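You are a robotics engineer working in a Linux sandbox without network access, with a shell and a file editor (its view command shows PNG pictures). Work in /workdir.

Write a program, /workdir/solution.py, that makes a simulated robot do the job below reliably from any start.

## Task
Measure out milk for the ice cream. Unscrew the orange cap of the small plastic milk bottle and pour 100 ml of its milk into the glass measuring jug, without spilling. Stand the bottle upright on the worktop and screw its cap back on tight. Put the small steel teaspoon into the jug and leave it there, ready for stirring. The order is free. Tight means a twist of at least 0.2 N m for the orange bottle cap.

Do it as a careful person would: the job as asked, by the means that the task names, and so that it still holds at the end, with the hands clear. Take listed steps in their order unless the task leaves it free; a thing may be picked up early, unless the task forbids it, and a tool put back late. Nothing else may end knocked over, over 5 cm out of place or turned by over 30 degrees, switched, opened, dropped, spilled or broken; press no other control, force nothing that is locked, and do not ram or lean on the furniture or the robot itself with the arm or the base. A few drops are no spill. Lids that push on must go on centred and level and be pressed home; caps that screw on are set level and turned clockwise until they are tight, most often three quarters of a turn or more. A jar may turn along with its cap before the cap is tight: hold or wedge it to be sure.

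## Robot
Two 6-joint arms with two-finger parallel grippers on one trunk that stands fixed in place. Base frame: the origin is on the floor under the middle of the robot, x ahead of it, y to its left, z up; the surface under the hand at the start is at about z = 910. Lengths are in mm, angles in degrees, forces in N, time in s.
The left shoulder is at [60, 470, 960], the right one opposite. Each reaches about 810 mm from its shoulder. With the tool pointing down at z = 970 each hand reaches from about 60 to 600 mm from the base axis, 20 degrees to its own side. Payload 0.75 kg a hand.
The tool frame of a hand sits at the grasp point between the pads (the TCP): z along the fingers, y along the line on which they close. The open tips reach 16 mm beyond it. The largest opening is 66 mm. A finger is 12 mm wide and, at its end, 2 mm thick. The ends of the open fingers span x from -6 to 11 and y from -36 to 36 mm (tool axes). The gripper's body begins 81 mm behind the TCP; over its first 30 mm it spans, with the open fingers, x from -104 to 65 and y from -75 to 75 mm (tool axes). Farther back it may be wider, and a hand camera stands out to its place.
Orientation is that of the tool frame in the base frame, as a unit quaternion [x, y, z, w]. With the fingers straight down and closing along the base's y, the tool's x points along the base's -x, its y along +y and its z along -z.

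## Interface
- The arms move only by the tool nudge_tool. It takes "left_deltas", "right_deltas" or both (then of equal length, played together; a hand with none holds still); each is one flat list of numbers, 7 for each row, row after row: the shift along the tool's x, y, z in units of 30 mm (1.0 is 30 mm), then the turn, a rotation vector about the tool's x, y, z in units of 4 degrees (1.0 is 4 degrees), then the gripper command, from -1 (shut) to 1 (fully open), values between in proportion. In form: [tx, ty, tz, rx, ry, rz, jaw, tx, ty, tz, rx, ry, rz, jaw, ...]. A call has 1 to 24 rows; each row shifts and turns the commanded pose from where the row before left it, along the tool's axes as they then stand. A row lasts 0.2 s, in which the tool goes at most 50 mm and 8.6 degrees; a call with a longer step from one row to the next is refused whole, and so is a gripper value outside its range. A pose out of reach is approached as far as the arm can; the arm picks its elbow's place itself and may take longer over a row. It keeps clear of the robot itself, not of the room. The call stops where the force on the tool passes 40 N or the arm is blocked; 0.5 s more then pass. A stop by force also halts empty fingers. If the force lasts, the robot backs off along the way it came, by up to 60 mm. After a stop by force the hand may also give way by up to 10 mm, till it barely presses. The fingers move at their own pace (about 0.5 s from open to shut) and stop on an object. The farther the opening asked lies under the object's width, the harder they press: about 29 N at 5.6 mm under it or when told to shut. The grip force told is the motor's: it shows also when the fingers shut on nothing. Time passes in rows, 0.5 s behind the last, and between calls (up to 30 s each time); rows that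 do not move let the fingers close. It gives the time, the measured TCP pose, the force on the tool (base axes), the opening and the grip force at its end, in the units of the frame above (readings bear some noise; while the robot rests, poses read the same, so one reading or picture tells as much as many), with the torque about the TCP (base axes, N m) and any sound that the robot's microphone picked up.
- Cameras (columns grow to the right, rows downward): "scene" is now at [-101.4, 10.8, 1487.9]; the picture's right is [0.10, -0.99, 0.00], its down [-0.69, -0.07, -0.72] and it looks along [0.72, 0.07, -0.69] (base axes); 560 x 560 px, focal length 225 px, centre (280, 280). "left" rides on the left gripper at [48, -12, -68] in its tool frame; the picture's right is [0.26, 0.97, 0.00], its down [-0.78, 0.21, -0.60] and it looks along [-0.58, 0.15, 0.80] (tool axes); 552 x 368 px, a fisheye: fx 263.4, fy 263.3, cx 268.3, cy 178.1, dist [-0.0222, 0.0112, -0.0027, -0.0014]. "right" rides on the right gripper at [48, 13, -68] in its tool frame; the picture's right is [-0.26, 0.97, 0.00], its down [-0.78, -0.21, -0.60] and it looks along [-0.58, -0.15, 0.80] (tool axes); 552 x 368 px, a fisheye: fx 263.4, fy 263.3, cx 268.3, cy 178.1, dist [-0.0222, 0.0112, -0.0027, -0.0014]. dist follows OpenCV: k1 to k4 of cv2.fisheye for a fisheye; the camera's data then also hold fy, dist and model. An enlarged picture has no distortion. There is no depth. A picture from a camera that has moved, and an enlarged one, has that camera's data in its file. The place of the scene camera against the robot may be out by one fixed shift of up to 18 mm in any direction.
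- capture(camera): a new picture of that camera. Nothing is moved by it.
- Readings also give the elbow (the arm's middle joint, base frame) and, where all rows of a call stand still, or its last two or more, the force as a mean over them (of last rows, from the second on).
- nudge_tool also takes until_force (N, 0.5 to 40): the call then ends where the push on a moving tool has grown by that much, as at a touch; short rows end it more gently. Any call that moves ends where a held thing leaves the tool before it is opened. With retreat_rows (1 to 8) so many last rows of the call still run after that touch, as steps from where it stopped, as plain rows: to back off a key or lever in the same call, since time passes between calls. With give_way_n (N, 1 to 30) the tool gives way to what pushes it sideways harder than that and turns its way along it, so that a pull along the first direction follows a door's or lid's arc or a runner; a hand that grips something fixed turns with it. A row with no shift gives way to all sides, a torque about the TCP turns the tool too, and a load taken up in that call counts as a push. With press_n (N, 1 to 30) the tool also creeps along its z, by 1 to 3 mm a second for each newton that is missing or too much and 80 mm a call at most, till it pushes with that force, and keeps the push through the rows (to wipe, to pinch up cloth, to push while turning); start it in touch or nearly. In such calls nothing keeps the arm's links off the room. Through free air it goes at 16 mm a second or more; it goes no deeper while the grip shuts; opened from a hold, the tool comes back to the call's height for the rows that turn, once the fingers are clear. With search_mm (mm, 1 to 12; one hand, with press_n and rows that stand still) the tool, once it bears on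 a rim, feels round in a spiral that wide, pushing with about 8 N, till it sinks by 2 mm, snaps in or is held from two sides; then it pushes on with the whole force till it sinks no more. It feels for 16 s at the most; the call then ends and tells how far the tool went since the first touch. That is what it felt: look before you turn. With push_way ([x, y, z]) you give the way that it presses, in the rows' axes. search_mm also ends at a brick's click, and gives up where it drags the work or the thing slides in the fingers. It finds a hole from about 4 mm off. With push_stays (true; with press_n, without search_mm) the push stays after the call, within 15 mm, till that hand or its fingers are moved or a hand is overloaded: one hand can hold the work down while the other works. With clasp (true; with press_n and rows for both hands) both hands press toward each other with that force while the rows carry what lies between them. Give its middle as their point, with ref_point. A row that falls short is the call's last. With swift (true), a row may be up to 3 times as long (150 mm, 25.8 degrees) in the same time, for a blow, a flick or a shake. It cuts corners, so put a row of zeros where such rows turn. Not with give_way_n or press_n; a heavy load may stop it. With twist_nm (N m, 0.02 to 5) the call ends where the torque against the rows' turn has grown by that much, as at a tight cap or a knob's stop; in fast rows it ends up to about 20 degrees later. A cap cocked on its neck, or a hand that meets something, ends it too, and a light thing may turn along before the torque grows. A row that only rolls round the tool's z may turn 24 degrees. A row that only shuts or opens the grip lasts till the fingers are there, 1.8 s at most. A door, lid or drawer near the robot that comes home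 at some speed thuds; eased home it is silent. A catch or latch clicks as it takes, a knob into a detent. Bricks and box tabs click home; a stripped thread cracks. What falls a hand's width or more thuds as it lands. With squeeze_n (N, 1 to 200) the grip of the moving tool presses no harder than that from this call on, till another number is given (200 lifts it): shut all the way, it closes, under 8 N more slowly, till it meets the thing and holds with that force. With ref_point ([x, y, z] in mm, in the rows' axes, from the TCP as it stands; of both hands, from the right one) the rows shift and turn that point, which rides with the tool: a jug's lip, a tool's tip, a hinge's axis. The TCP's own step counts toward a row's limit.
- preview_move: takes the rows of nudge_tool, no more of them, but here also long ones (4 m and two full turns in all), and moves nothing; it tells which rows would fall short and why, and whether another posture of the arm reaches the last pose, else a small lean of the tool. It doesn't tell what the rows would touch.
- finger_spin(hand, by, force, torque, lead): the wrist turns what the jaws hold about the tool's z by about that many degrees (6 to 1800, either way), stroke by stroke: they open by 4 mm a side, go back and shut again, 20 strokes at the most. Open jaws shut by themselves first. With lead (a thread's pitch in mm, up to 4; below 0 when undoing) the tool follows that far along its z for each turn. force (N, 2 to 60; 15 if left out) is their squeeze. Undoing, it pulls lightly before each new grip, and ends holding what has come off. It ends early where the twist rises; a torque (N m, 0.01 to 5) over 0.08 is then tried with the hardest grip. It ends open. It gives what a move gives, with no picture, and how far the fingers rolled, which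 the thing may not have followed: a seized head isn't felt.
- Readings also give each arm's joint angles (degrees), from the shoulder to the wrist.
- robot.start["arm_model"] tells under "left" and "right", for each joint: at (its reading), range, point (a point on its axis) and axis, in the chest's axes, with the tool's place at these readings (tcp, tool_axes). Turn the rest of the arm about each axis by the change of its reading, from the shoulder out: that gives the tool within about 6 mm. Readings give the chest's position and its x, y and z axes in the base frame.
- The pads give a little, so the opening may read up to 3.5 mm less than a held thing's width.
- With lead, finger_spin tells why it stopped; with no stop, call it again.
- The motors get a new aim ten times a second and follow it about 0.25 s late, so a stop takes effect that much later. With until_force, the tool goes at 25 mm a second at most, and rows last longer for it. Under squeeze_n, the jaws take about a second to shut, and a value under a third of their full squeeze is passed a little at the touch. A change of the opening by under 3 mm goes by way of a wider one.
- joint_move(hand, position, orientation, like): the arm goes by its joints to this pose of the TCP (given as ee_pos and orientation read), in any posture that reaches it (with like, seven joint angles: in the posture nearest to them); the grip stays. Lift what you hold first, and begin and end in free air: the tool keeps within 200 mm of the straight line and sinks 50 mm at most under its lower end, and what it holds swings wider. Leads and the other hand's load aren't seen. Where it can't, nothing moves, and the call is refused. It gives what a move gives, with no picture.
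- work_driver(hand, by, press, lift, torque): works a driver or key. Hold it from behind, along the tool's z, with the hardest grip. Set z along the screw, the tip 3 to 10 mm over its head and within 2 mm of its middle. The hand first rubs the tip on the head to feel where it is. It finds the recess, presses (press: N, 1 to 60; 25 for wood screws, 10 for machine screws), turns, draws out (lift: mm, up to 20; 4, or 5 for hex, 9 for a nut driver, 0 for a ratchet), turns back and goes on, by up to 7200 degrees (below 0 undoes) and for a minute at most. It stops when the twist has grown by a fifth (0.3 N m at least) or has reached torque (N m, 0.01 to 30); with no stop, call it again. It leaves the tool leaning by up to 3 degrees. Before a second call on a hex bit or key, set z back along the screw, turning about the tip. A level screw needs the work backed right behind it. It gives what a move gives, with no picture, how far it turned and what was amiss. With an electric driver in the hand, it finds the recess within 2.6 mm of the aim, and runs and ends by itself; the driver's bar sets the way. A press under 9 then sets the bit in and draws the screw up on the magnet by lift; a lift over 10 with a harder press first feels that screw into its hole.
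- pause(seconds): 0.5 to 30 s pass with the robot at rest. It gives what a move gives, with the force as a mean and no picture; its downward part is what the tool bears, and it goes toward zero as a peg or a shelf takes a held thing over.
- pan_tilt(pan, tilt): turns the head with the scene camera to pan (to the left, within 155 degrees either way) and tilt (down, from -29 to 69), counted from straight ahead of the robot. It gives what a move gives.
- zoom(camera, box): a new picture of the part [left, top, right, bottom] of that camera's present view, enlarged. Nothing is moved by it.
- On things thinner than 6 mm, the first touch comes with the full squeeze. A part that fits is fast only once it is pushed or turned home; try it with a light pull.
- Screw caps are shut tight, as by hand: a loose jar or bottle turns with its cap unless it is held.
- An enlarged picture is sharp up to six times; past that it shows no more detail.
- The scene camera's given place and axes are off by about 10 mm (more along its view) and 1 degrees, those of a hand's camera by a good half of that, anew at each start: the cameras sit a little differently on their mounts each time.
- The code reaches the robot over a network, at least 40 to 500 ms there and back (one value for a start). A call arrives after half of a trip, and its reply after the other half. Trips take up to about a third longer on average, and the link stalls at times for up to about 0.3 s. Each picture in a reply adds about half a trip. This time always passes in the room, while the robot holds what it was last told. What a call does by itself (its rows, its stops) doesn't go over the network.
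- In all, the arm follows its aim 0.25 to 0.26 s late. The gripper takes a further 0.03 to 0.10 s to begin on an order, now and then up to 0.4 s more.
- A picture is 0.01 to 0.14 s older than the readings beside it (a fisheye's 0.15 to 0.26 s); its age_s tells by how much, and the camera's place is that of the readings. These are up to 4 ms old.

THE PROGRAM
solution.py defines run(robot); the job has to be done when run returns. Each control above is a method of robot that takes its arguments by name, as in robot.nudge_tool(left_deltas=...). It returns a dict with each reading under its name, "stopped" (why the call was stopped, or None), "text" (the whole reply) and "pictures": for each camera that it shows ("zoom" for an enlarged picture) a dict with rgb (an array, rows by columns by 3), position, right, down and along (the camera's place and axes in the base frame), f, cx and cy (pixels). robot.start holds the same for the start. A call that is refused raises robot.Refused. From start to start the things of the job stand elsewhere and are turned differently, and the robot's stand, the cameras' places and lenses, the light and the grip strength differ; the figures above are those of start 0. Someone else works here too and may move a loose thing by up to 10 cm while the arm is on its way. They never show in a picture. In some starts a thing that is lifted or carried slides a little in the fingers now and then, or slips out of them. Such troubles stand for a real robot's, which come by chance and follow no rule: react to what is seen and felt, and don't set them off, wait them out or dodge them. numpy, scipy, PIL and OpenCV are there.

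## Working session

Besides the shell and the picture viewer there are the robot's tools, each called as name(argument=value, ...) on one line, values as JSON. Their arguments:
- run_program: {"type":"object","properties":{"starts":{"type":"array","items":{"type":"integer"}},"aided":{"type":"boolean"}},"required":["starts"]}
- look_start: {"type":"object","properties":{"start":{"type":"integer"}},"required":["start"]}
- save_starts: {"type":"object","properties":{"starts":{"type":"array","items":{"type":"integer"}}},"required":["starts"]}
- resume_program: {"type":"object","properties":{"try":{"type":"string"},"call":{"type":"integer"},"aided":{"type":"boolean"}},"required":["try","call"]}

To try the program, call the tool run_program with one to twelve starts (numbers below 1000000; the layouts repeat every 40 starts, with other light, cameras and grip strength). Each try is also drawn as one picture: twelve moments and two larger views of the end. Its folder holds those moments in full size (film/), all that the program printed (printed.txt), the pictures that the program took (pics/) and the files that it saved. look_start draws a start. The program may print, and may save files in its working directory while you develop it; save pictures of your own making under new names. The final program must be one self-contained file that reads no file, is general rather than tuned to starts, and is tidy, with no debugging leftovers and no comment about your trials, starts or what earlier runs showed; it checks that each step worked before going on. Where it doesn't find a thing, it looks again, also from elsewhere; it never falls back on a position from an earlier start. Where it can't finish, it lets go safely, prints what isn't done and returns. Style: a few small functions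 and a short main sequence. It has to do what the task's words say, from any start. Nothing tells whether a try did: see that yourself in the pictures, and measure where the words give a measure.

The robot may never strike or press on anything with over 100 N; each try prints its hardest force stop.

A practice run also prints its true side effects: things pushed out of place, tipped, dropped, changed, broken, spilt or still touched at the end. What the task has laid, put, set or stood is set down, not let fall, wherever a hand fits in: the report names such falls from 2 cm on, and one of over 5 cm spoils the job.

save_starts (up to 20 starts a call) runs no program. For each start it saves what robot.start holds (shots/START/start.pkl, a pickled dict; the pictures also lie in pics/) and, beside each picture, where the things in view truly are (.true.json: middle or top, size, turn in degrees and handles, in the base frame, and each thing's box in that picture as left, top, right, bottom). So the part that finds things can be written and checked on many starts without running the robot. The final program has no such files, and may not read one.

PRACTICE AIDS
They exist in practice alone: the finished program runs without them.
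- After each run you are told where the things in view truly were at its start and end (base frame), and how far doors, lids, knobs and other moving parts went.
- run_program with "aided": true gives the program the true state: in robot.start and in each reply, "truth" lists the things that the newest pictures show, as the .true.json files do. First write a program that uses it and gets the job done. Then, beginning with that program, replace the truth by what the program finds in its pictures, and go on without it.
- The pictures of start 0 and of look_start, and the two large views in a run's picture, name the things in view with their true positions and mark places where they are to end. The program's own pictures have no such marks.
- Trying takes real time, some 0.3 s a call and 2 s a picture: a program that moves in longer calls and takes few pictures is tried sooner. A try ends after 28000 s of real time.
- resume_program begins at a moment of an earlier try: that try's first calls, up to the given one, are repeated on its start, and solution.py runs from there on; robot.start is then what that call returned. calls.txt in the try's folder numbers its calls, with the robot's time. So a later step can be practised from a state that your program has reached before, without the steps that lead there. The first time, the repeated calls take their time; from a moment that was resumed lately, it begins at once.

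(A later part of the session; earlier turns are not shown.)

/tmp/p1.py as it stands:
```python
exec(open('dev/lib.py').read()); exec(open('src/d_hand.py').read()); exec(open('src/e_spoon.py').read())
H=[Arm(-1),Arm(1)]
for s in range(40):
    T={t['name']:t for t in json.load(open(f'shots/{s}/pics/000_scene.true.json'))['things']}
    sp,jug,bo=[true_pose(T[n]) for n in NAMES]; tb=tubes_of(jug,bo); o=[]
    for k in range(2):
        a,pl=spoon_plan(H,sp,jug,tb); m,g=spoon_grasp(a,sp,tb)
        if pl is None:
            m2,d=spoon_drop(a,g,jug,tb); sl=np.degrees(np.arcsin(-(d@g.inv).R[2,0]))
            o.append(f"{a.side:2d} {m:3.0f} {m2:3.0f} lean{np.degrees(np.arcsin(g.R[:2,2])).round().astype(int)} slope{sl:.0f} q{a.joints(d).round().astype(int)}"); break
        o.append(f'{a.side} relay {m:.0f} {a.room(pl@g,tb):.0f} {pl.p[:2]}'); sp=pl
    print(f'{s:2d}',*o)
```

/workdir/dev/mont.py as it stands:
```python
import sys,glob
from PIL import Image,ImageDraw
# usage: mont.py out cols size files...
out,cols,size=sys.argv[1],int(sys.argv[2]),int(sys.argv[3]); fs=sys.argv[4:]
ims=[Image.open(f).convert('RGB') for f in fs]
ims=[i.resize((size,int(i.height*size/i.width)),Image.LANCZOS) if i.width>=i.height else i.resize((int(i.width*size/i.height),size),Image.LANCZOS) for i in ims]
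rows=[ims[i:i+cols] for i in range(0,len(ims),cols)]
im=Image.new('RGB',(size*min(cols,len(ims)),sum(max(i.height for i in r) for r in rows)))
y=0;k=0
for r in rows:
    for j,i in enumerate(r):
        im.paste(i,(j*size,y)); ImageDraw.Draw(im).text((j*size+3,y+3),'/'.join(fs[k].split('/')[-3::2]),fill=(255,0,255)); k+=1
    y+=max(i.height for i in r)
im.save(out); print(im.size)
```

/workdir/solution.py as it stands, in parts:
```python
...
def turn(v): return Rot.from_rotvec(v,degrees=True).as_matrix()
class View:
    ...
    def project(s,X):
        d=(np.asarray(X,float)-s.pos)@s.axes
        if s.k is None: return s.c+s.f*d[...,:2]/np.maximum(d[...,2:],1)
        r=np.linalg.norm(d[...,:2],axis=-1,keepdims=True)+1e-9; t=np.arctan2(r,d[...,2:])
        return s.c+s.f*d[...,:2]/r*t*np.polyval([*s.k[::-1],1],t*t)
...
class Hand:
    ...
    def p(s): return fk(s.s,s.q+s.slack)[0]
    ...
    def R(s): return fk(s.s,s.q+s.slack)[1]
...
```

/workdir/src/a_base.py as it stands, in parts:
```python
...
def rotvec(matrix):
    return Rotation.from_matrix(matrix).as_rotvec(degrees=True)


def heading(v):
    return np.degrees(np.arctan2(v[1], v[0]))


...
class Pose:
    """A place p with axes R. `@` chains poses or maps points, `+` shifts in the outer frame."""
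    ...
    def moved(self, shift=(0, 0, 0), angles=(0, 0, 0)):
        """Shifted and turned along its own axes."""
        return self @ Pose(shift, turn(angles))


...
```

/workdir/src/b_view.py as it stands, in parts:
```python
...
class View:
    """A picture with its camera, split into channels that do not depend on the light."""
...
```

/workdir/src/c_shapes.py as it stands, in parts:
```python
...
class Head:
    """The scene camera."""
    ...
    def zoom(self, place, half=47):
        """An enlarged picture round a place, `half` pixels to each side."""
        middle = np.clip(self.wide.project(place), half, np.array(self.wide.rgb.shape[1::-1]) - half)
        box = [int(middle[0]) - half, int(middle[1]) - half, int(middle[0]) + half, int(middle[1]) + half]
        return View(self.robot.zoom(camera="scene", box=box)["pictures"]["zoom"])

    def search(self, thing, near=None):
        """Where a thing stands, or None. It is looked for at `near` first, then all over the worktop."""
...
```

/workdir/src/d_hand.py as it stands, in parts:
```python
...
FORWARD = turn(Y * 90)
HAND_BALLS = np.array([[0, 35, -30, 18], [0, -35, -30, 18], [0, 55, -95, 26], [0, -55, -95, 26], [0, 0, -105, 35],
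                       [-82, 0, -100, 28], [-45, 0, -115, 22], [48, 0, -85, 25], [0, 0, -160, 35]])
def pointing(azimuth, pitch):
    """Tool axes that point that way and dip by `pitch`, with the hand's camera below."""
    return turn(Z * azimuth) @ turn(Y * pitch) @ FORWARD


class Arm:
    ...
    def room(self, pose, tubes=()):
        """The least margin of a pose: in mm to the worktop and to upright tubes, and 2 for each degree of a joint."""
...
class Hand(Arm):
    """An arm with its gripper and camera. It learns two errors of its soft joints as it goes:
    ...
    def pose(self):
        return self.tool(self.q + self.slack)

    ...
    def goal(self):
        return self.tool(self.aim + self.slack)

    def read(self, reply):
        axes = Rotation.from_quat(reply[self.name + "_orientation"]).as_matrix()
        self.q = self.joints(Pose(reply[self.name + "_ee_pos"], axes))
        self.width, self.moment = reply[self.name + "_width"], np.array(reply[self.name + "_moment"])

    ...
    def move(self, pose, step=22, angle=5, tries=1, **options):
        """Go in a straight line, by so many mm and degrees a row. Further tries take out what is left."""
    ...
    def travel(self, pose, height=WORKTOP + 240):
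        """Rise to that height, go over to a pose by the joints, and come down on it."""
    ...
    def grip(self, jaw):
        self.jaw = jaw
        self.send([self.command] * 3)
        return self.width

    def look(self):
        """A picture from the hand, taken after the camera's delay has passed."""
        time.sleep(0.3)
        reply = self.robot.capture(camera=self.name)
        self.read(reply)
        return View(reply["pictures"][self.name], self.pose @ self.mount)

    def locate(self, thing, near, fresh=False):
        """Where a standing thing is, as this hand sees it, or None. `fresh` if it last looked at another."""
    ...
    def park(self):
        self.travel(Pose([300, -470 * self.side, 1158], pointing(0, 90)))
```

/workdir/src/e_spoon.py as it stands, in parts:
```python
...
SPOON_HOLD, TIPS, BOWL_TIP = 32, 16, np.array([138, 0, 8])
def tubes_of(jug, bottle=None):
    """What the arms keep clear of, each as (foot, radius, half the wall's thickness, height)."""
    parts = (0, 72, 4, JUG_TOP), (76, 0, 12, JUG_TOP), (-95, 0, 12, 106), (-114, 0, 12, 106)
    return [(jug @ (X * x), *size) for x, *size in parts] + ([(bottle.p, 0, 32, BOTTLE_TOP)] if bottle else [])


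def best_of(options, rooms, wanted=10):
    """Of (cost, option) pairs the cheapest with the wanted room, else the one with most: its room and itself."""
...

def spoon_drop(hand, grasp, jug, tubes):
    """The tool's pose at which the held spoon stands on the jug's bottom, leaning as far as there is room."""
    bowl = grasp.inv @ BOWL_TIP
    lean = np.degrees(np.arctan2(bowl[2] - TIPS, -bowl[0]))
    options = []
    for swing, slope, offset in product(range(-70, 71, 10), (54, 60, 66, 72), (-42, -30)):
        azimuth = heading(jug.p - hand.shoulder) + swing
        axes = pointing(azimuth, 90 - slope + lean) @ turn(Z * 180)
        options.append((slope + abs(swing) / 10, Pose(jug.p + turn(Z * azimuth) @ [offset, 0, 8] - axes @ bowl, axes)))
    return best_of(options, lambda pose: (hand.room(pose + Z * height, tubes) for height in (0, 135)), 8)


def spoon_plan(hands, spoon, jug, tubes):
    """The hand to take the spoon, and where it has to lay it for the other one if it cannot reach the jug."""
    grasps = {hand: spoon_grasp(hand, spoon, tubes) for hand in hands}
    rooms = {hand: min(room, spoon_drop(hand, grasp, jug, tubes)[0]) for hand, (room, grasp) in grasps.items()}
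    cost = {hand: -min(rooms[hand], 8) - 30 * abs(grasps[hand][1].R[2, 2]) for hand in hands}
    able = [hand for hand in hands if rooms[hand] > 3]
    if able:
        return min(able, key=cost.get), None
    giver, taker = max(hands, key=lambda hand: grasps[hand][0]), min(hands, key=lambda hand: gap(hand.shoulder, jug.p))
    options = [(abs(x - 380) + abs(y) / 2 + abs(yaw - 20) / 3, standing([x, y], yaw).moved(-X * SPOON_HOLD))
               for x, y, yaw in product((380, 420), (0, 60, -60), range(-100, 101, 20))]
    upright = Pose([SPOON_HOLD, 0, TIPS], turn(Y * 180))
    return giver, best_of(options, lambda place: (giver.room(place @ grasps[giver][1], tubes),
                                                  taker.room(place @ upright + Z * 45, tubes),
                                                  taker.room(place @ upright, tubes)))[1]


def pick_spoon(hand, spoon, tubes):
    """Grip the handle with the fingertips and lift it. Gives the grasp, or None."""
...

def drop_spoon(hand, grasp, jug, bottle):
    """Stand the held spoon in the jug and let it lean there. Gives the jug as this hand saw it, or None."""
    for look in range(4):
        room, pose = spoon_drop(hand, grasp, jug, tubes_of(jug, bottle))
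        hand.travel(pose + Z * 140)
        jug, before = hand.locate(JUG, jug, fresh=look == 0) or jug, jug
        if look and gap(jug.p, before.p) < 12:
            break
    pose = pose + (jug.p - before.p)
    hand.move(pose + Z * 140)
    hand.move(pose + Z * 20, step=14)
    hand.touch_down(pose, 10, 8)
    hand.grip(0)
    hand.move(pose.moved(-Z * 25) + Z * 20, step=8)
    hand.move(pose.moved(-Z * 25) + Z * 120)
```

```bash
cd /workdir; python3 - <<'E'
s=open('src/d_hand.py').read()
s=s.replace("[0, 0, -105, 35]","[0, 0, -115, 35]")
open('src/d_hand.py','w').write(s)
s=open('src/e_spoon.py').read()
a=s.index('def spoon_drop'); b=s.index('def spoon_plan')
s=s[:a]+'''def spoon_drop(hand, grasp, jug, tubes):
    """The tool's poses with the held spoon over the jug, and on its bottom, leaning as far as there is room."""
    bowl = grasp.inv @ BOWL_TIP
    lean = np.degrees(np.arctan2(bowl[2] - TIPS, -bowl[0]))

    def holding(azimuth, slope, offset, height):
        axes = pointing(azimuth, 90 - slope + lean) @ turn(Z * 180)
        return Pose(jug.p + turn(Z * azimuth) @ [offset, 0, height] - axes @ bowl, axes)

    ahead = heading(jug.p - hand.shoulder)
    options = [(slope + abs(abs(swing) - 20) / 10,
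                (holding(ahead + swing, slope + 14, -35, JUG_TOP + 22), holding(ahead + swing, slope, -40, 8)))
               for swing, slope in product((-65, -50, -35, -22, -14, 14, 22, 35, 50, 65), (54, 60, 66, 72, 78))]
    return best_of(options, lambda poses: (hand.room(pose, tubes) for pose in poses), 8)


'''+s[b:]
a=s.index('def drop_spoon')
s=s[:a]+'''def drop_spoon(hand, grasp, jug, bottle):
    """Stand the held spoon in the jug and let it lean there."""
    for look in range(4):
        over, inside = spoon_drop(hand, grasp, jug, tubes_of(jug, bottle))[1]
        hand.travel(over + Z * 10, WORKTOP + 270)
        jug, before = hand.locate(JUG, jug, fresh=look == 0) or jug, jug
        if look and gap(jug.p, before.p) < 12:
            break
    over, inside = over + (jug.p - before.p), inside + (jug.p - before.p)
    hand.move(over)
    hand.move(inside + Z * 20, step=14)
    hand.move(inside, step=6, tries=2)
    hand.grip(0)
    hand.move(inside.moved(-Z * 20) + Z * 15, step=8)
    hand.move(over.moved(-Z * 20))


'''
open('src/e_spoon.py','w').write(s)
E
sed -i 's/m2,d=spoon_drop/m2,(_,d)=spoon_drop/' /tmp/p1.py; python3 /tmp/p1.py | awk '{printf "%-95s%s", $0, (NR%2?"":"\n")}'
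cat > dev/hooks.py <<'E'

# ======== dev hooks ========
import pickle, traceback
np.set_printoptions(precision=1,suppress=True,linewidth=200)
VERBOSE=globals().get('VERBOSE',0); _S={'t':0,'n':0,'calls':0,'truth':{}}; _out=open('log.txt','w')
def log(*a,v=1):
    print(f"{_S['t']:6.1f}#{_S['calls']}",*a,file=_out,flush=True)
    if v<=VERBOSE: print(f"{_S['t']:5.0f}",*a)
class Spy:
    def __init__(s,r): s._r=r; s.start=r.start; s.Refused=r.Refused; s._note(r.start)
    def _note(s,r):
        _S['t']=r['time']; _S['last']=r
        _S['truth'].update({t['name']:t for t in r.get('truth',[])})
    def __getattr__(s,n):
        f=getattr(s._r,n)
        def g(**k):
            _S['calls']+=1; r=f(**k); s._note(r)
            if r.get('stopped'): log('STOPPED',r['stopped'],v=0)
            extra=[l for l in r['text'].split('\n') if l and not l.startswith(('left_','right_','chest','head','time')) and 'allow a turn' not in l]
            if extra and n in('nudge_tool','pause'): log('TEXT',extra)
            return r
        return g
def _draw(v,shape,p,name):
    im=cv2.resize(v.rgb,None,fx=2,fy=2,interpolation=cv2.INTER_CUBIC)
    if p is not None:
        for e in shape(p.inv@v.camera.p):
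            for u in v.project(p@e.points)*2: cv2.circle(im,tuple(np.clip(np.nan_to_num(u),-9999,9999).astype(int)),1,(255,0,255),-1)
    cv2.imwrite(f"f{_S['calls']:03d}_{name}.jpg",im[...,::-1])
    pickle.dump((v.camera.p,v.camera.R,None if p is None else (p.p,p.R)),open(f"f{_S['calls']:03d}_{name}.pkl",'wb'))
def _p(p): return 'None' if p is None else f"{p.p} r{rotvec(p.R)}"
def _tr(*names): return ' '.join(f"{n[-6:]}:{t['centre']},{t['yaw']},{t['tilt']}" for n in names for t in [_S['truth'].get(n)] if t)
_TN={'teaspoon':'teaspoon','jug':'glass measuring jug','bottle':'small milk bottle','cap':'orange bottle cap'}
def _wrap(owner,name,after):
    f=getattr(owner,name) if owner else globals().get(name)
    if f is None: return
    def g(*a,**k):
        r=f(*a,**k); after(r,*a,**k); return r
    setattr(owner,name,g) if owner else globals().__setitem__(name,g)
def _find(r,view,thing,near,within):
    log('find',thing.name,round(r[0],2),_p(r[1]),_tr(_TN.get(thing.name,'')),v=2); _draw(view,thing.shape,r[1],thing.name)
_wrap(None,'find',_find)
def _mv(r,h,*a,**k):
    L=_S['last']; log(h.name[0],f"p={h.pose.p} dp={h.pose.p-h.goal.p} dR={rotvec(h.pose.R@h.goal.R.T)} q={h.q.round().astype(int)} F={L[h.name+'_force']} M={L[h.name+'_moment']} w={h.width}",v=3)
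_wrap(Hand,'follow',_mv)
_wrap(Hand,'grip',lambda r,h,j,**k:log(h.name[0],'grip',j,r,v=2))
_wrap(Hand,'learn',lambda r,h,*a,**k:log(h.name[0],'slack',h.slack,h.landmark,v=3))
_wrap(Hand,'touch_down',lambda r,h,p,*a,**k:log(h.name[0],'touch',r,h.pose.p-p.p,v=2))
def mark(name,**state):
    def dump(o):
        if isinstance(o,Pose): return ('Pose',o.p,o.R)
        if isinstance(o,Hand): return ('Hand',{k:dump(v) for k,v in o.__dict__.items() if k!='robot'})
        if isinstance(o,(list,tuple)): return ('list',[dump(k) for k in o])
        return ('raw',o)
    pickle.dump({k:dump(v) for k,v in state.items()},open(name+'.pkl','wb')); log('MARK',name,_S['calls'],v=0)
def restore(robot):
    def ld(o):
        if o[0]=='Pose': return Pose(o[1],o[2])
        if o[0]=='list': return [ld(k) for k in o[1]]
        if o[0]=='Hand':
            h=Hand.__new__(Hand); h.__dict__.update({k:ld(v) for k,v in o[1].items()}); h.robot=robot; return h
        return o[1]
    return {k:ld(v) for k,v in STATE.items()}
_run=globals().get('run')
def run(robot):
    try: (globals().get('test') or _run)(Spy(robot))
    except Exception: log(traceback.format_exc()[-900:],v=0)
E
cat > dev/b.sh <<'E'
#!/bin/bash
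# b.sh [verbose] [test.py] [state.pkl]   (no args: final build)
cd /workdir
cat src/*.py > solution.py
if [ -n "$1" ]; then echo "VERBOSE=$1" >> solution.py; cat dev/hooks.py >> solution.py; fi
if [ -n "$3" ]; then echo "import base64; STATE=pickle.loads(base64.b64decode('$(base64 -w0 $3)'))" >> solution.py; fi
if [ -n "$2" ]; then cat $2 >> solution.py; fi
python3 -m py_compile solution.py
E
chmod +x dev/b.sh
cat > dev/u1.py <<'E'
def test(robot):
    hands=[Hand(robot,n) for n in ('left','right')]
    for h in hands:
        if abs(h.pose.p[1])<450: h.park()
    head=Head(robot); jug,bottle,spoon=[head.search(t) for t in (JUG,BOTTLE,SPOON)]
    tubes=tubes_of(jug,bottle); hand,place=spoon_plan(hands,spoon,jug,tubes); log(hand.name,_p(place))
    grasp=pick_spoon(hand,spoon,tubes); log('grasp',_p(grasp),hand.width); hand.look(); head.zoom(hand.pose.p,70); log(_tr('teaspoon'))
    g=hand.grip
    def gg(j):
        head.zoom(hand.pose.p,70); hand.look(); log(_tr('teaspoon')); g(j); hand.look(); log(_tr('teaspoon'))
    hand.grip=gg
    drop_spoon(hand,grasp,jug,bottle); hand.park(); head.zoom(jug@JUG.middle)
E
dev/b.sh 2 dev/u1.py
```

```text
 0 -1  28  11 lean[0 0] slope58 q[ 28  41  55  42  37 128]                                      1 -1  28   3 lean[-8  0] slope64 q[  53   54   37  -59   33 -116]                             
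 2 -1  28  11 lean[0 0] slope58 q[ 19  41  55  42  37 128]                                      3 -1  28  10 lean[0 0] slope58 q[ 25  32  71  50  33 119]                                     
 4 -1  18   3 lean[-8  0] slope64 q[  37   18  102 -106   32  -61]                              5 -1  12   3 lean[-8  0] slope64 q[ 38  26  89 -99  30 -70]                                   
 6 -1  28  11 lean[0 0] slope58 q[  44   45   46  -39   40 -133]                                7 -1  28  10 lean[0 0] slope58 q[ 27  37  62  45  35 124]                                     
 8 -1  22  11 lean[0 0] slope58 q[ 15  31  72  50  32 118]                                      9 -1  28  11 lean[0 0] slope58 q[ 20  26  80  55  31 113]                                     
10 -1  28  11 lean[0 0] slope58 q[ 29  22  87  59  30 108]                                     11 -1  28  11 lean[0 0] slope58 q[ 22  23  86  58  30 109]                                     
12 -1  28  11 lean[0 0] slope58 q[  39   38   61  -45   35 -125]                               13 -1  17   7 lean[  0 -16] slope58 q[ 32  43  52  42  37 129]                                 
14 -1  28  11 lean[0 0] slope58 q[ 23  27  79  54  31 114]                                     15 1 relay 19 11 [355.49 -39.43]  1  28  10 lean[0 0] slope58 q[ 24  28  77  53  31 115]       
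16 -1  28  11 lean[0 0] slope58 q[ 25  34  67  48  34 121]                                     17 -1  28  11 lean[0 0] slope58 q[ 28  32  70  49  33 120]                                     
18 -1  28  10 lean[0 0] slope58 q[ 24  33  69  49  33 120]                                     19 -1  28  11 lean[0 0] slope58 q[ 19  21  88  60  29 107]                                     
20 -1  28  11 lean[0 0] slope58 q[  50   40   56  -43   37 -128]                               21 -1  28  11 lean[0 0] slope58 q[ 23  38  60  44  36 126]                                     
22 -1  28  14 lean[8 0] slope58 q[ 17  20  85  40  35 126]                                     23  1  28  11 lean[0 0] slope58 q[ 30  37  62  45  35 124]                                     
24 -1  20  10 lean[0 0] slope58 q[ 30  17  96  64  29 102]                                     25 -1  11  11 lean[0 0] slope58 q[ 31  48  42  37  42 135]                                     
26 -1 relay 28 19 [349.93 -10.94]  1  28   9 lean[8 0] slope58 q[ 33  41  50  20  42 153]      27  1  28  11 lean[0 0] slope58 q[  41   50   38  -36   43 -136]                               
28  1  28   8 lean[0 0] slope58 q[  46   48   41  -37   42 -135]                               29 -1  28  11 lean[0 0] slope58 q[  36   22   87  -59   30 -108]                               
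30 -1 relay 28 19 [349.93 -10.94]  1  28   9 lean[8 0] slope64 q[ 31  47  42  35  44 137]      31 -1  28  11 lean[0 0] slope58 q[ 33  31  71  50  33 119]                                     
32  1  28   5 lean[0 0] slope64 q[  48   53   35  -31   33 -145]                               33 -1  28  11 lean[0 0] slope58 q[ 31  41  54  42  37 129]                                     
34 -1  28  11 lean[0 0] slope58 q[ 38  43  51  41  38 130]                                     35 -1 relay 28 28 [349.93 -10.94]  1  28  14 lean[8 0] slope58 q[  42   50   34  -18   49 -157]
36 -1  28  11 lean[0 0] slope58 q[ 32  37  62  45  35 125]                                     37 1 relay 28 -29 [349.93 -10.94] -1  19  13 lean[16  0] slope64 q[ 29  48  34  25  55 146]    
38 -1  28  11 lean[0 0] slope58 q[ 34  34  67  48  34 121]                                     39 -1  11   4 lean[ 15 -10] slope58 q[ 28  30  66  27  47 140]                                 
```

run_program(starts=[0,3], aided=true)

```text
start 0: the program ran to its end; ended at 2 s after 2 calls; force stops 0; side effects: none; picture: runs/025_start0/film.png
truly, at the start (base frame, mm): small milk bottle middle [647.0, -234.0, 1000.0], turned -5.0 degrees; glass measuring jug middle [625.0, 109.0, 968.0], turned -84.0 degrees; quartz worktop top [630.0, -40.0, 910.0], turned -90.0 degrees; teaspoon middle [464.0, 175.0, 917.0], turned -118.0 degrees; steel pot middle [661.0, 466.0, 1000.0], turned -64.0 degrees; orange bottle cap middle [647.0, -234.0, 1085.0], turned -5.0 degrees; top left drawer unit drawer middle [472.0, 622.0, 779.0], slid to 0.0 (shut 0.0, open 475.0)
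truly, at the end (base frame, mm): small milk bottle middle [647.0, -234.0, 1000.0], turned -5.0 degrees; glass measuring jug middle [625.0, 109.0, 968.0], turned -84.0 degrees; quartz worktop top [630.0, -40.0, 910.0], turned -90.0 degrees; teaspoon middle [464.0, 175.0, 917.0], turned -118.0 degrees; steel pot middle [661.0, 466.0, 1000.0], turned -64.0 degrees; orange bottle cap middle [647.0, -234.0, 1085.0], turned -5.0 degrees; top left drawer unit drawer middle [472.0, 622.0, 779.0], slid to 0.0 (shut 0.0, open 475.0)
truly, parts that move: top left drawer unit drawer slides from 0 (shut) to 475 (open) mm: 0 at the start, 0 to 0 on the way, 0 at the end
    2 Traceback (most recent call last):
  File "solution.py", line 749, in run
    try: (globals().get('test') or _run)(Spy(robot))
         ~~~~~~~~~~~~~~~~~~~~~~~~~~~~~~~^^^^^^^^^^^^
  File "solution.py", line 755, in test
    head=Head(robot); jug,bottle,spoon=[head.search(t) for t in (JUG,BOTTLE,SPOON)]
  File "solution.py", line 321, in __init__
    self.wide = View(robot.capture(camera="scene")["pictures"]["scene"])
                     ~~~~~~~~~~~~~^^^^^^^^^^^^^^^^
  File "solution.py", line 701, in g
    _S['calls']+=1; r=f(**k); s._note(r)
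                              ~~~~~~~^^^
  File "solution.py", line 696, in _note
    _S['t']=r['time']; _S['last']=r
            ~^^^^^^^^
KeyError: 'time'

start 3: the program ran to its end; ended at 2 s after 2 calls; force stops 0; side effects: none; picture: runs/025_start3/film.png
truly, at the start (base frame, mm): small milk bottle middle [426.0, -93.0, 1000.0], turned 88.0 degrees; glass measuring jug middle [595.0, 115.0, 968.0], turned 47.0 degrees; quartz worktop top [630.0, 10.0, 910.0], turned -90.0 degrees; teaspoon middle [371.0, 29.0, 917.0], turned 24.0 degrees; steel pot middle [661.0, 516.0, 1000.0], turned -64.0 degrees; orange bottle cap middle [426.0, -93.0, 1085.0], turned 88.0 degrees; black pot trivet middle [620.0, 600.0, 919.0], turned -90.0 degrees
truly, at the end (base frame, mm): small milk bottle middle [426.0, -93.0, 1000.0], turned 88.0 degrees; glass measuring jug middle [595.0, 115.0, 968.0], turned 47.0 degrees; quartz worktop top [630.0, 10.0, 910.0], turned -90.0 degrees; teaspoon middle [371.0, 29.0, 917.0], turned 24.0 degrees; steel pot middle [661.0, 516.0, 1000.0], turned -64.0 degrees; orange bottle cap middle [426.0, -93.0, 1085.0], turned 88.0 degrees; black pot trivet middle [620.0, 600.0, 919.0], turned -90.0 degrees
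    1 Traceback (most recent call last):
  File "solution.py", line 749, in run
    try: (globals().get('test') or _run)(Spy(robot))
         ~~~~~~~~~~~~~~~~~~~~~~~~~~~~~~~^^^^^^^^^^^^
  File "solution.py", line 755, in test
    head=Head(robot); jug,bottle,spoon=[head.search(t) for t in (JUG,BOTTLE,SPOON)]
  File "solution.py", line 321, in __init__
    self.wide = View(robot.capture(camera="scene")["pictures"]["scene"])
                     ~~~~~~~~~~~~~^^^^^^^^^^^^^^^^
  File "solution.py", line 701, in g
    _S['calls']+=1; r=f(**k); s._note(r)
                              ~~~~~~~^^^
  File "solution.py", line 696, in _note
    _S['t']=r['time']; _S['last']=r
            ~^^^^^^^^
KeyError: 'time'
```

```bash
cd /workdir; python3 - <<'E'
s=open('src/d_hand.py').read()
s=s.replace('''        reply = self.robot.capture(camera=self.name)
        self.read(reply)
        return View(reply["pictures"][self.name], self.pose @ self.mount)''','''        return View(self.robot.capture(camera=self.name)["pictures"][self.name], self.pose @ self.mount)''')
open('src/d_hand.py','w').write(s)
s=open('dev/hooks.py').read()
s=s.replace("        _S['t']=r['time']; _S['last']=r\n","        if 'time' in r: _S['t']=r['time']; _S['last']=r\n")
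open('dev/hooks.py','w').write(s)
E
dev/b.sh 2 dev/u1.py; wc -l src/*
```

```text
   71 src/a_base.py
   84 src/b_view.py
  193 src/c_shapes.py
  230 src/d_hand.py
  103 src/e_spoon.py
  681 total
```

run_program(starts=[0], aided=true)

```text
start 0: the program ran to its end; ended at 78 s after 51 calls; force stops 1, the hardest at 40 N; side effects: none; picture: runs/026_start0/film.png
truly, at the start (base frame, mm): small milk bottle middle [647.0, -234.0, 1000.0], turned -5.0 degrees; glass measuring jug middle [625.0, 109.0, 968.0], turned -84.0 degrees; quartz worktop top [630.0, -40.0, 910.0], turned -90.0 degrees; teaspoon middle [464.0, 175.0, 917.0], turned -118.0 degrees; steel pot middle [661.0, 466.0, 1000.0], turned -64.0 degrees; orange bottle cap middle [647.0, -234.0, 1085.0], turned -5.0 degrees; top left drawer unit drawer middle [472.0, 622.0, 779.0], slid to 0.0 (shut 0.0, open 475.0)
truly, at the end (base frame, mm): small milk bottle middle [647.0, -234.0, 1000.0], turned -5.0 degrees; glass measuring jug middle [604.0, 127.0, 968.0], turned -81.0 degrees; quartz worktop top [630.0, -40.0, 910.0], turned -90.0 degrees; teaspoon middle [610.0, 97.0, 958.0], turned 134.0 degrees; steel pot middle [661.0, 466.0, 1000.0], turned -64.0 degrees; orange bottle cap middle [647.0, -234.0, 1085.0], turned -5.0 degrees; top left drawer unit drawer middle [472.0, 622.0, 779.0], slid to 0.0 (shut 0.0, open 475.0)
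truly, parts that move: top left drawer unit drawer slides from 0 (shut) to 475 (open) mm: 0 at the start, 0 to 0 on the way, 0 at the end
    1 find jug 0.6 [598.6  78.  885.1] r[ -0.5   1.4 -15.8] ng jug:[625.0, 109.0, 968.0],-84.0,0
    1 find bottle 0.79 [ 627.8 -243.6  880.6] r[-0.1  2.1 -0. ] bottle:[647.0, -234.0, 1000.0],-5.0,0
    1 find teaspoon 0.74 [480.8 235.6 872.4] r[  -0.1    0.2 -115.8] aspoon:[464.0, 175.0, 917.0],-118.0,0
    1 left None
   22 find teaspoon 0.71 [496.  245.  899.5] r[  -0.1    0.1 -114.7] aspoon:[464.0, 175.0, 917.0],-118.0,0
   25 find teaspoon 0.79 [493.5 241.9 902.8] r[  -0.2    0.2 -114.7] aspoon:[464.0, 175.0, 917.0],-118.0,0
   28 find teaspoon 0.75 [494.3 240.9 903.4] r[  -0.3    0.1 -114.8] aspoon:[464.0, 175.0, 917.0],-118.0,0
   37 l touch True [ 0.3 -0.4  7.2]
   38 STOPPED stopped in row 1 (left hand): the force on the tool passed its limit at 40 N (the readings are from after the stop); the commanded pose is now the measured one
   38 TEXT ['stops so far: 1, the hardest at 40 N', 'stopped in row 1 (left hand): the force on the tool passed its limit at 40 N (the readings are from after the stop); the commanded pose is now the measured one']
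   38 l grip -1 23.7
   39 TEXT ['stops so far: 1, the hardest at 40 N']
   39 grasp [29.8  0.  15.8] r[  0. 172.   0.] 7.5
   39 aspoon:[460.0, 176.0, 965.0],-117.0,4
   43 TEXT ['stops so far: 1, the hardest at 40 N']
   49 TEXT ['stops so far: 1, the hardest at 40 N']
   52 TEXT ['stops so far: 1, the hardest at 40 N']
   53 TEXT ['stops so far: 1, the hardest at 40 N']
   53 find jug 0.28 [611.3  80.4 891.1] r[ -11.4    3.1 -155.1] ng jug:[625.0, 109.0, 968.0],-84.0,0
   56 TEXT ['stops so far: 1, the hardest at 40 N']
   57 TEXT ['stops so far: 1, the hardest at 40 N']
   57 find jug 0.26 [617.5  80.7 895.5] r[ -0.1   1.  153.5] ng jug:[625.0, 109.0, 968.0],-84.0,0
   59 TEXT ['stops so far: 1, the hardest at 40 N']
   61 TEXT ['stops so far: 1, the hardest at 40 N']
   63 TEXT ['stops so far: 1, the hardest at 40 N']
   64 TEXT ['stops so far: 1, the hardest at 40 N']
   64 aspoon:[572.0, 89.0, 993.0],104.0,95
   66 TEXT ['stops so far: 1, the hardest at 40 N']
   66 l grip 0 32.8
   66 aspoon:[587.0, 91.0, 968.0],114.0,45
   68 TEXT ['stops so far: 1, the hardest at 40 N']
   70 TEXT ['stops so far: 1, the hardest at 40 N']
   76 TEXT ['stops so far: 1, the hardest at 40 N']
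   77 TEXT ['stops so far: 1, the hardest at 40 N']
   78 TEXT ['stops so far: 1, the hardest at 40 N']
```

```bash
cd /workdir/runs/026_start0; grep -v TEXT log.txt | sed -n '5,60p' | cut -c1-190; ls *.jpg; ls pics/*.png | tr '\n' ' '; python3 ../../dev/mont.py /tmp/a.png 3 560 f*jug.jpg $(ls pics/*_zoom.png | tail -3) $(ls pics/*_left.png | tail -5 | sed -n '1p;4p;5p')
```

```text
  19.8#12 l p=[ 424.1  196.8 1149.7] dp=[ 0.4 -1.6  1.4] dR=[ 0.2 -0.4 -0. ] q=[ 37  29  29  -1 122 -79] F=[7.1, -5.1, 9.8] M=[0.14, 0.28, -0.02] w=66.3
  21.7#13 l p=[ 431.   195.3 1030.8] dp=[-0.6  2.8 -5.2] dR=[ 0.7  0.3 -0. ] q=[ 37  21  66   0  93 -79] F=[18.3, -14.4, 5.6] M=[0.25, 0.22, 0.01] w=66.3
  21.7#14 find teaspoon 0.71 [496.  245.  899.5] r[  -0.1    0.1 -114.7] aspoon:[464.0, 175.0, 917.0],-118.0,0
  25.1#15 l p=[482.5 220.2 988.3] dp=[-1.1  2.2  2.3] dR=[ 0.2 -0.4  0.1] q=[ 28  27  66   8  87 -88] F=[-17.2, 9.0, -5.2] M=[0.27, 0.25, -0.04] w=66.3
  25.1#16 find teaspoon 0.79 [493.5 241.9 902.8] r[  -0.2    0.2 -114.7] aspoon:[464.0, 175.0, 917.0],-118.0,0
  28.0#17 l p=[482.7 216.3 971.5] dp=[1.6 1.5 0.5] dR=[0.  0.1 0.2] q=[ 28  28  68   8  85 -88] F=[2.4, -1.3, 6.2] M=[0.25, 0.26, -0.08] w=66.3
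  28.0#18 find teaspoon 0.75 [494.3 240.9 903.4] r[  -0.3    0.1 -114.8] aspoon:[464.0, 175.0, 917.0],-118.0,0
  31.4#19 l p=[481.4 214.1 940.7] dp=[-0.5  0.2 -0.7] dR=[-0.1 -0.   0.4] q=[ 28  29  72   8  79 -88] F=[1.6, -0.1, 5.2] M=[0.24, 0.22, -0.03] w=43.1
  32.2#20 l p=[481.4 213.3 939.4] dp=[-0.5 -0.6 -2. ] dR=[-0.1  0.4 -0. ] q=[ 28  29  72   9  79 -88] F=[-15.2, 8.8, -3.5] M=[-0.17, -0.09, 0.07] w=43.1
  33.1#21 l p=[482.1 214.6 934.6] dp=[ 0.2  0.7 -1.8] dR=[ 0.1 -0.2 -0. ] q=[ 28  29  73   8  78 -89] F=[3.4, -1.6, 4.1] M=[0.04, 0.26, -0.02] w=43.1
  34.0#22 l p=[481.6 214.1 931.6] dp=[-0.3  0.2  0.2] dR=[0.1 0.1 0.1] q=[ 28  29  73   8  78 -89] F=[3.6, -1.1, 6.1] M=[0.22, 0.25, -0.05] w=43.1
  34.9#23 l p=[481.7 213.7 927.4] dp=[-0.2 -0.2  1. ] dR=[0.2 0.2 0.2] q=[ 28  29  73   8  77 -88] F=[3.7, -0.1, 5.1] M=[0.27, 0.25, -0.07] w=43.1
  35.8#24 l p=[482.3 213.5 926.5] dp=[ 0.4 -0.4  5.1] dR=[ 0.  -0.1  0.1] q=[ 28  29  73   8  77 -89] F=[9.8, -4.3, 17.2] M=[0.51, 0.59, -0.02] w=43.7
  36.6#25 l p=[482.2 213.5 926.6] dp=[ 0.3 -0.4 10.2] dR=[-0.3 -0.4  0.1] q=[ 28  29  74   8  76 -89] F=[10.2, -3.5, 20.9] M=[0.56, 0.65, -0.05] w=43.7
  36.6#25 l touch True [ 0.3 -0.4  7.2]
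  37.6#26 STOPPED stopped in row 1 (left hand): the force on the tool passed its limit at 40 N (the readings are from after the stop); the commanded pose is now the measured one
  37.6#26 l grip -1 23.7
  39.3#27 l p=[479.1 214.2 973.3] dp=[-0.3 -0.4  1.9] dR=[-0.3 -0.5 -0.3] q=[ 28  27  69   8  83 -88] F=[0.9, -0.9, -9.0] M=[-0.15, -0.28, 0.0] w=7.5
  39.3#27 grasp [29.8  0.  15.8] r[  0. 172.   0.] 7.5
  39.3#29 aspoon:[460.0, 176.0, 965.0],-117.0,4
  42.9#30 l p=[ 424.3  242.  1171.8] dp=[-2.9 -0.3  2.3] dR=[-0.3 -0.1  0. ] q=[ 28  22  37  10 120 -81] F=[-19.2, 10.9, -18.1] M=[-0.04, -0.26, 0.04] w=7.5
  52.5#32 l p=[ 566.5   82.1 1176.4] dp=[ 1.5 -1.  -3.6] dR=[ 0.3  0.1 -0.2] q=[ 29  25  53  38  48 137] F=[4.6, -1.4, 5.7] M=[0.3, 0.16, -0.26] w=7.5
  53.4#33 l p=[ 565.5   82.4 1161.8] dp=[ 0.5 -0.7 -1.7] dR=[ 0.1  0.3 -0.2] q=[ 29  24  58  41  45 134] F=[23.7, -12.3, 8.4] M=[0.25, 0.14, -0.2] w=7.5
  53.4#34 find jug 0.28 [611.3  80.4 891.1] r[ -11.4    3.1 -155.1] ng jug:[625.0, 109.0, 968.0],-84.0,0
  55.6#35 l p=[ 564.6   83.  1182.1] dp=[-0.4 -0.1  2.1] dR=[ 0.1 -0.1 -0.1] q=[ 29  25  53  38  48 138] F=[-20.5, 11.2, -10.3] M=[-0.18, -0.2, 0.17] w=7.5
  56.6#36 l p=[ 564.7   83.5 1166.3] dp=[-0.3  0.4  2.8] dR=[-0.3 -0.2  0.1] q=[ 29  24  58  41  45 134] F=[23.5, -11.5, 7.5] M=[0.13, 0.25, -0.22] w=7.5
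  56.6#37 find jug 0.26 [617.5  80.7 895.5] r[ -0.1   1.  153.5] ng jug:[625.0, 109.0, 968.0],-84.0,0
  58.8#38 l p=[ 564.9   83.7 1154.9] dp=[-0.1  0.6  1.4] dR=[-0.1 -0.3  0.2] q=[ 29  24  61  42  43 132] F=[23.9, -12.1, 6.7] M=[0.19, 0.17, -0.18] w=7.5
  61.3#39 l p=[ 575.    66.1 1042.3] dp=[0.  0.1 8.1] dR=[-0.7 -1.   0.4] q=[ 32  32  60  31  44 138] F=[-14.7, 10.5, -0.9] M=[-0.11, -0.17, -0.04] w=7.4
  62.8#40 l p=[ 575.2   58.8 1038.3] dp=[ 0.2 -7.2 24.1] dR=[-2.3 -2.2 -0.2] q=[ 32  33  61  34  41 135] F=[14.6, -10.1, 19.8] M=[0.18, 0.09, -0.34] w=7.4
  63.7#41 l p=[ 573.1   59.6 1032.7] dp=[-1.9 -6.4 18.5] dR=[-1.9 -1.3 -0.1] q=[ 32  33  62  34  41 135] F=[6.7, -8.2, 16.8] M=[-0.41, -0.29, 0.06] w=7.4
  63.7#43 aspoon:[572.0, 89.0, 993.0],104.0,95
  66.0#44 l grip 0 32.8
  66.0#45 aspoon:[587.0, 91.0, 968.0],114.0,45
  68.0#46 l p=[ 568.8   85.7 1029.7] dp=[  1.6   6.4 -12.3] dR=[1.4 1.  0.3] q=[ 30  30  65  31  45 137] F=[20.6, -13.8, 0.5] M=[-0.18, -0.22, 0.19] w=33.1
  69.9#47 l p=[ 556.1  101.5 1159.6] dp=[ 0.1  2.8 -2.6] dR=[0.5 0.3 0.1] q=[ 28  20  65  43  44 131] F=[1.4, -2.3, -7.6] M=[-0.03, -0.27, 0.23] w=33.1
  76.6#49 l p=[ 295.4  471.7 1159.3] dp=[-4.6  1.7  1.3] dR=[-0.6 -0.7  0.5] q=[ -1 -21  92   1 108   0] F=[11.2, -1.7, 6.9] M=[-0.07, -0.3, 0.04] w=33.1
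  77.5#50 l p=[ 303.4  469.3 1154. ] dp=[ 3.4 -0.7 -4. ] dR=[ 0.1  0.9 -0.2] q=[  0 -19  91   0 108   0] F=[-9.0, 0.8, -10.7] M=[-0.03, -0.34, -0.08] w=33.1
f005_jug.jpg
f008_bottle.jpg
f011_teaspoon.jpg
f014_teaspoon.jpg
f016_teaspoon.jpg
f018_teaspoon.jpg
f034_jug.jpg
f037_jug.jpg
pics/000_left.png pics/000_right.png pics/000_scene.png pics/002_scene.png pics/003_zoom.png pics/004_zoom.png pics/005_zoom.png pics/006_zoom.png pics/007_zoom.png pics/008_zoom.png pics/010_zoom.png pics/011_zoom.png pics/012_zoom.png pics/017_left.png pics/020_left.png pics/022_left.png pics/034_left.png pics/035_zoom.png pics/042_left.png pics/046_left.png pics/052_zoom.png pics/053_left.png pics/055_left.png pics/063_zoom.png (1680, 1493)
```

View /tmp/a.png

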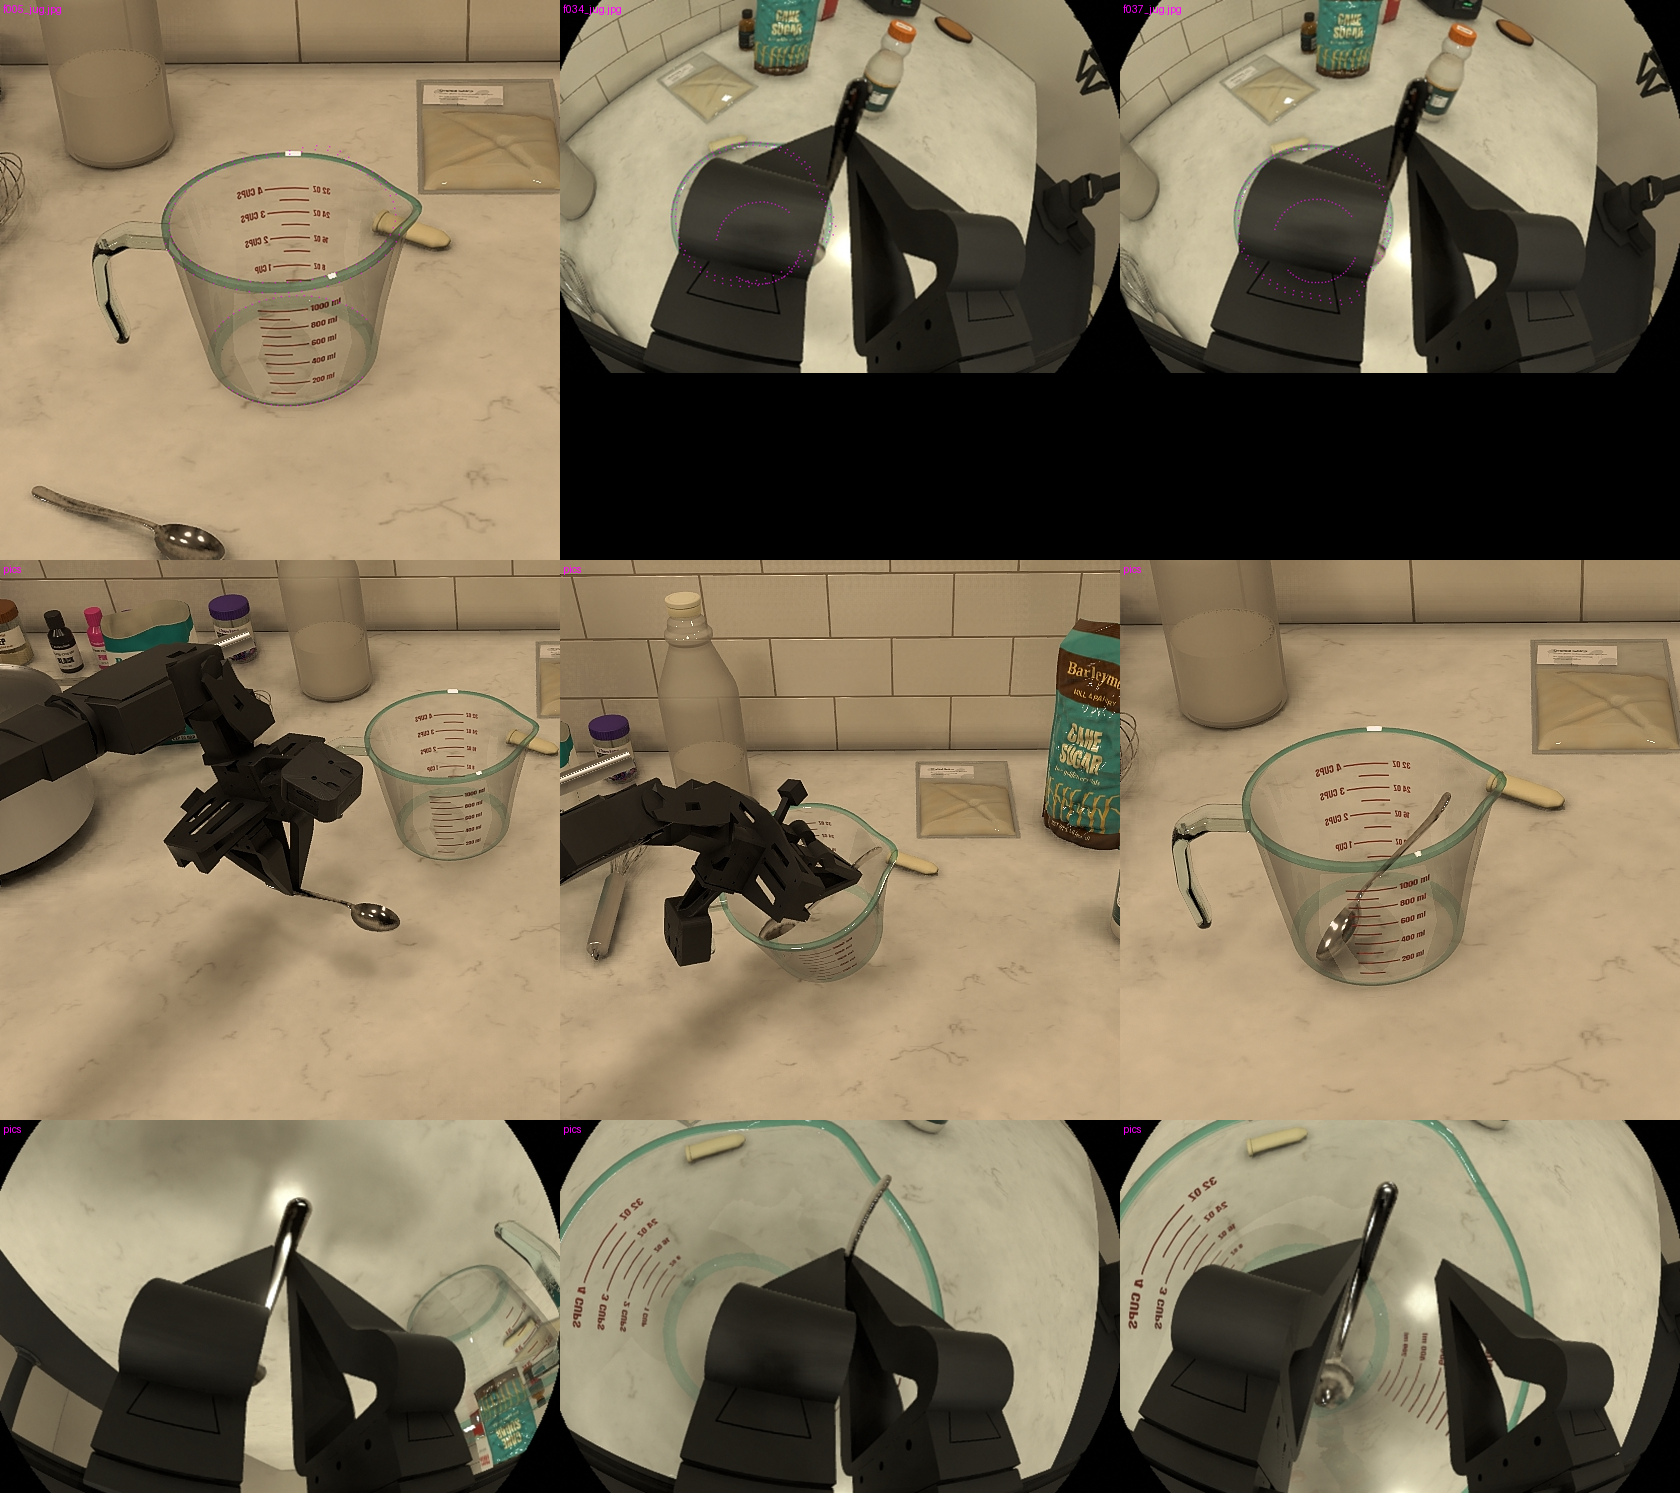

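```bash
cd /workdir
ls runs/023_start0/pics/*.png | tr '\n' ' '; python3 dev/mont.py /tmp/a.png 3 552 runs/014_start0/pics/124_right.png runs/018_start0/pics/149_right.png runs/018_start0/pics/182_right.png $(ls runs/023_start0/pics/*.png | tail -8 | sed -n '3p;5p;6p')
```

```text
runs/023_start0/pics/227_left.png runs/023_start0/pics/230_left.png runs/023_start0/pics/231_zoom.png runs/023_start0/pics/233_left.png runs/023_start0/pics/234_zoom.png runs/023_start0/pics/237_left.png runs/023_start0/pics/238_zoom.png runs/023_start0/pics/241_left.png runs/023_start0/pics/242_zoom.png (1656, 920)
```

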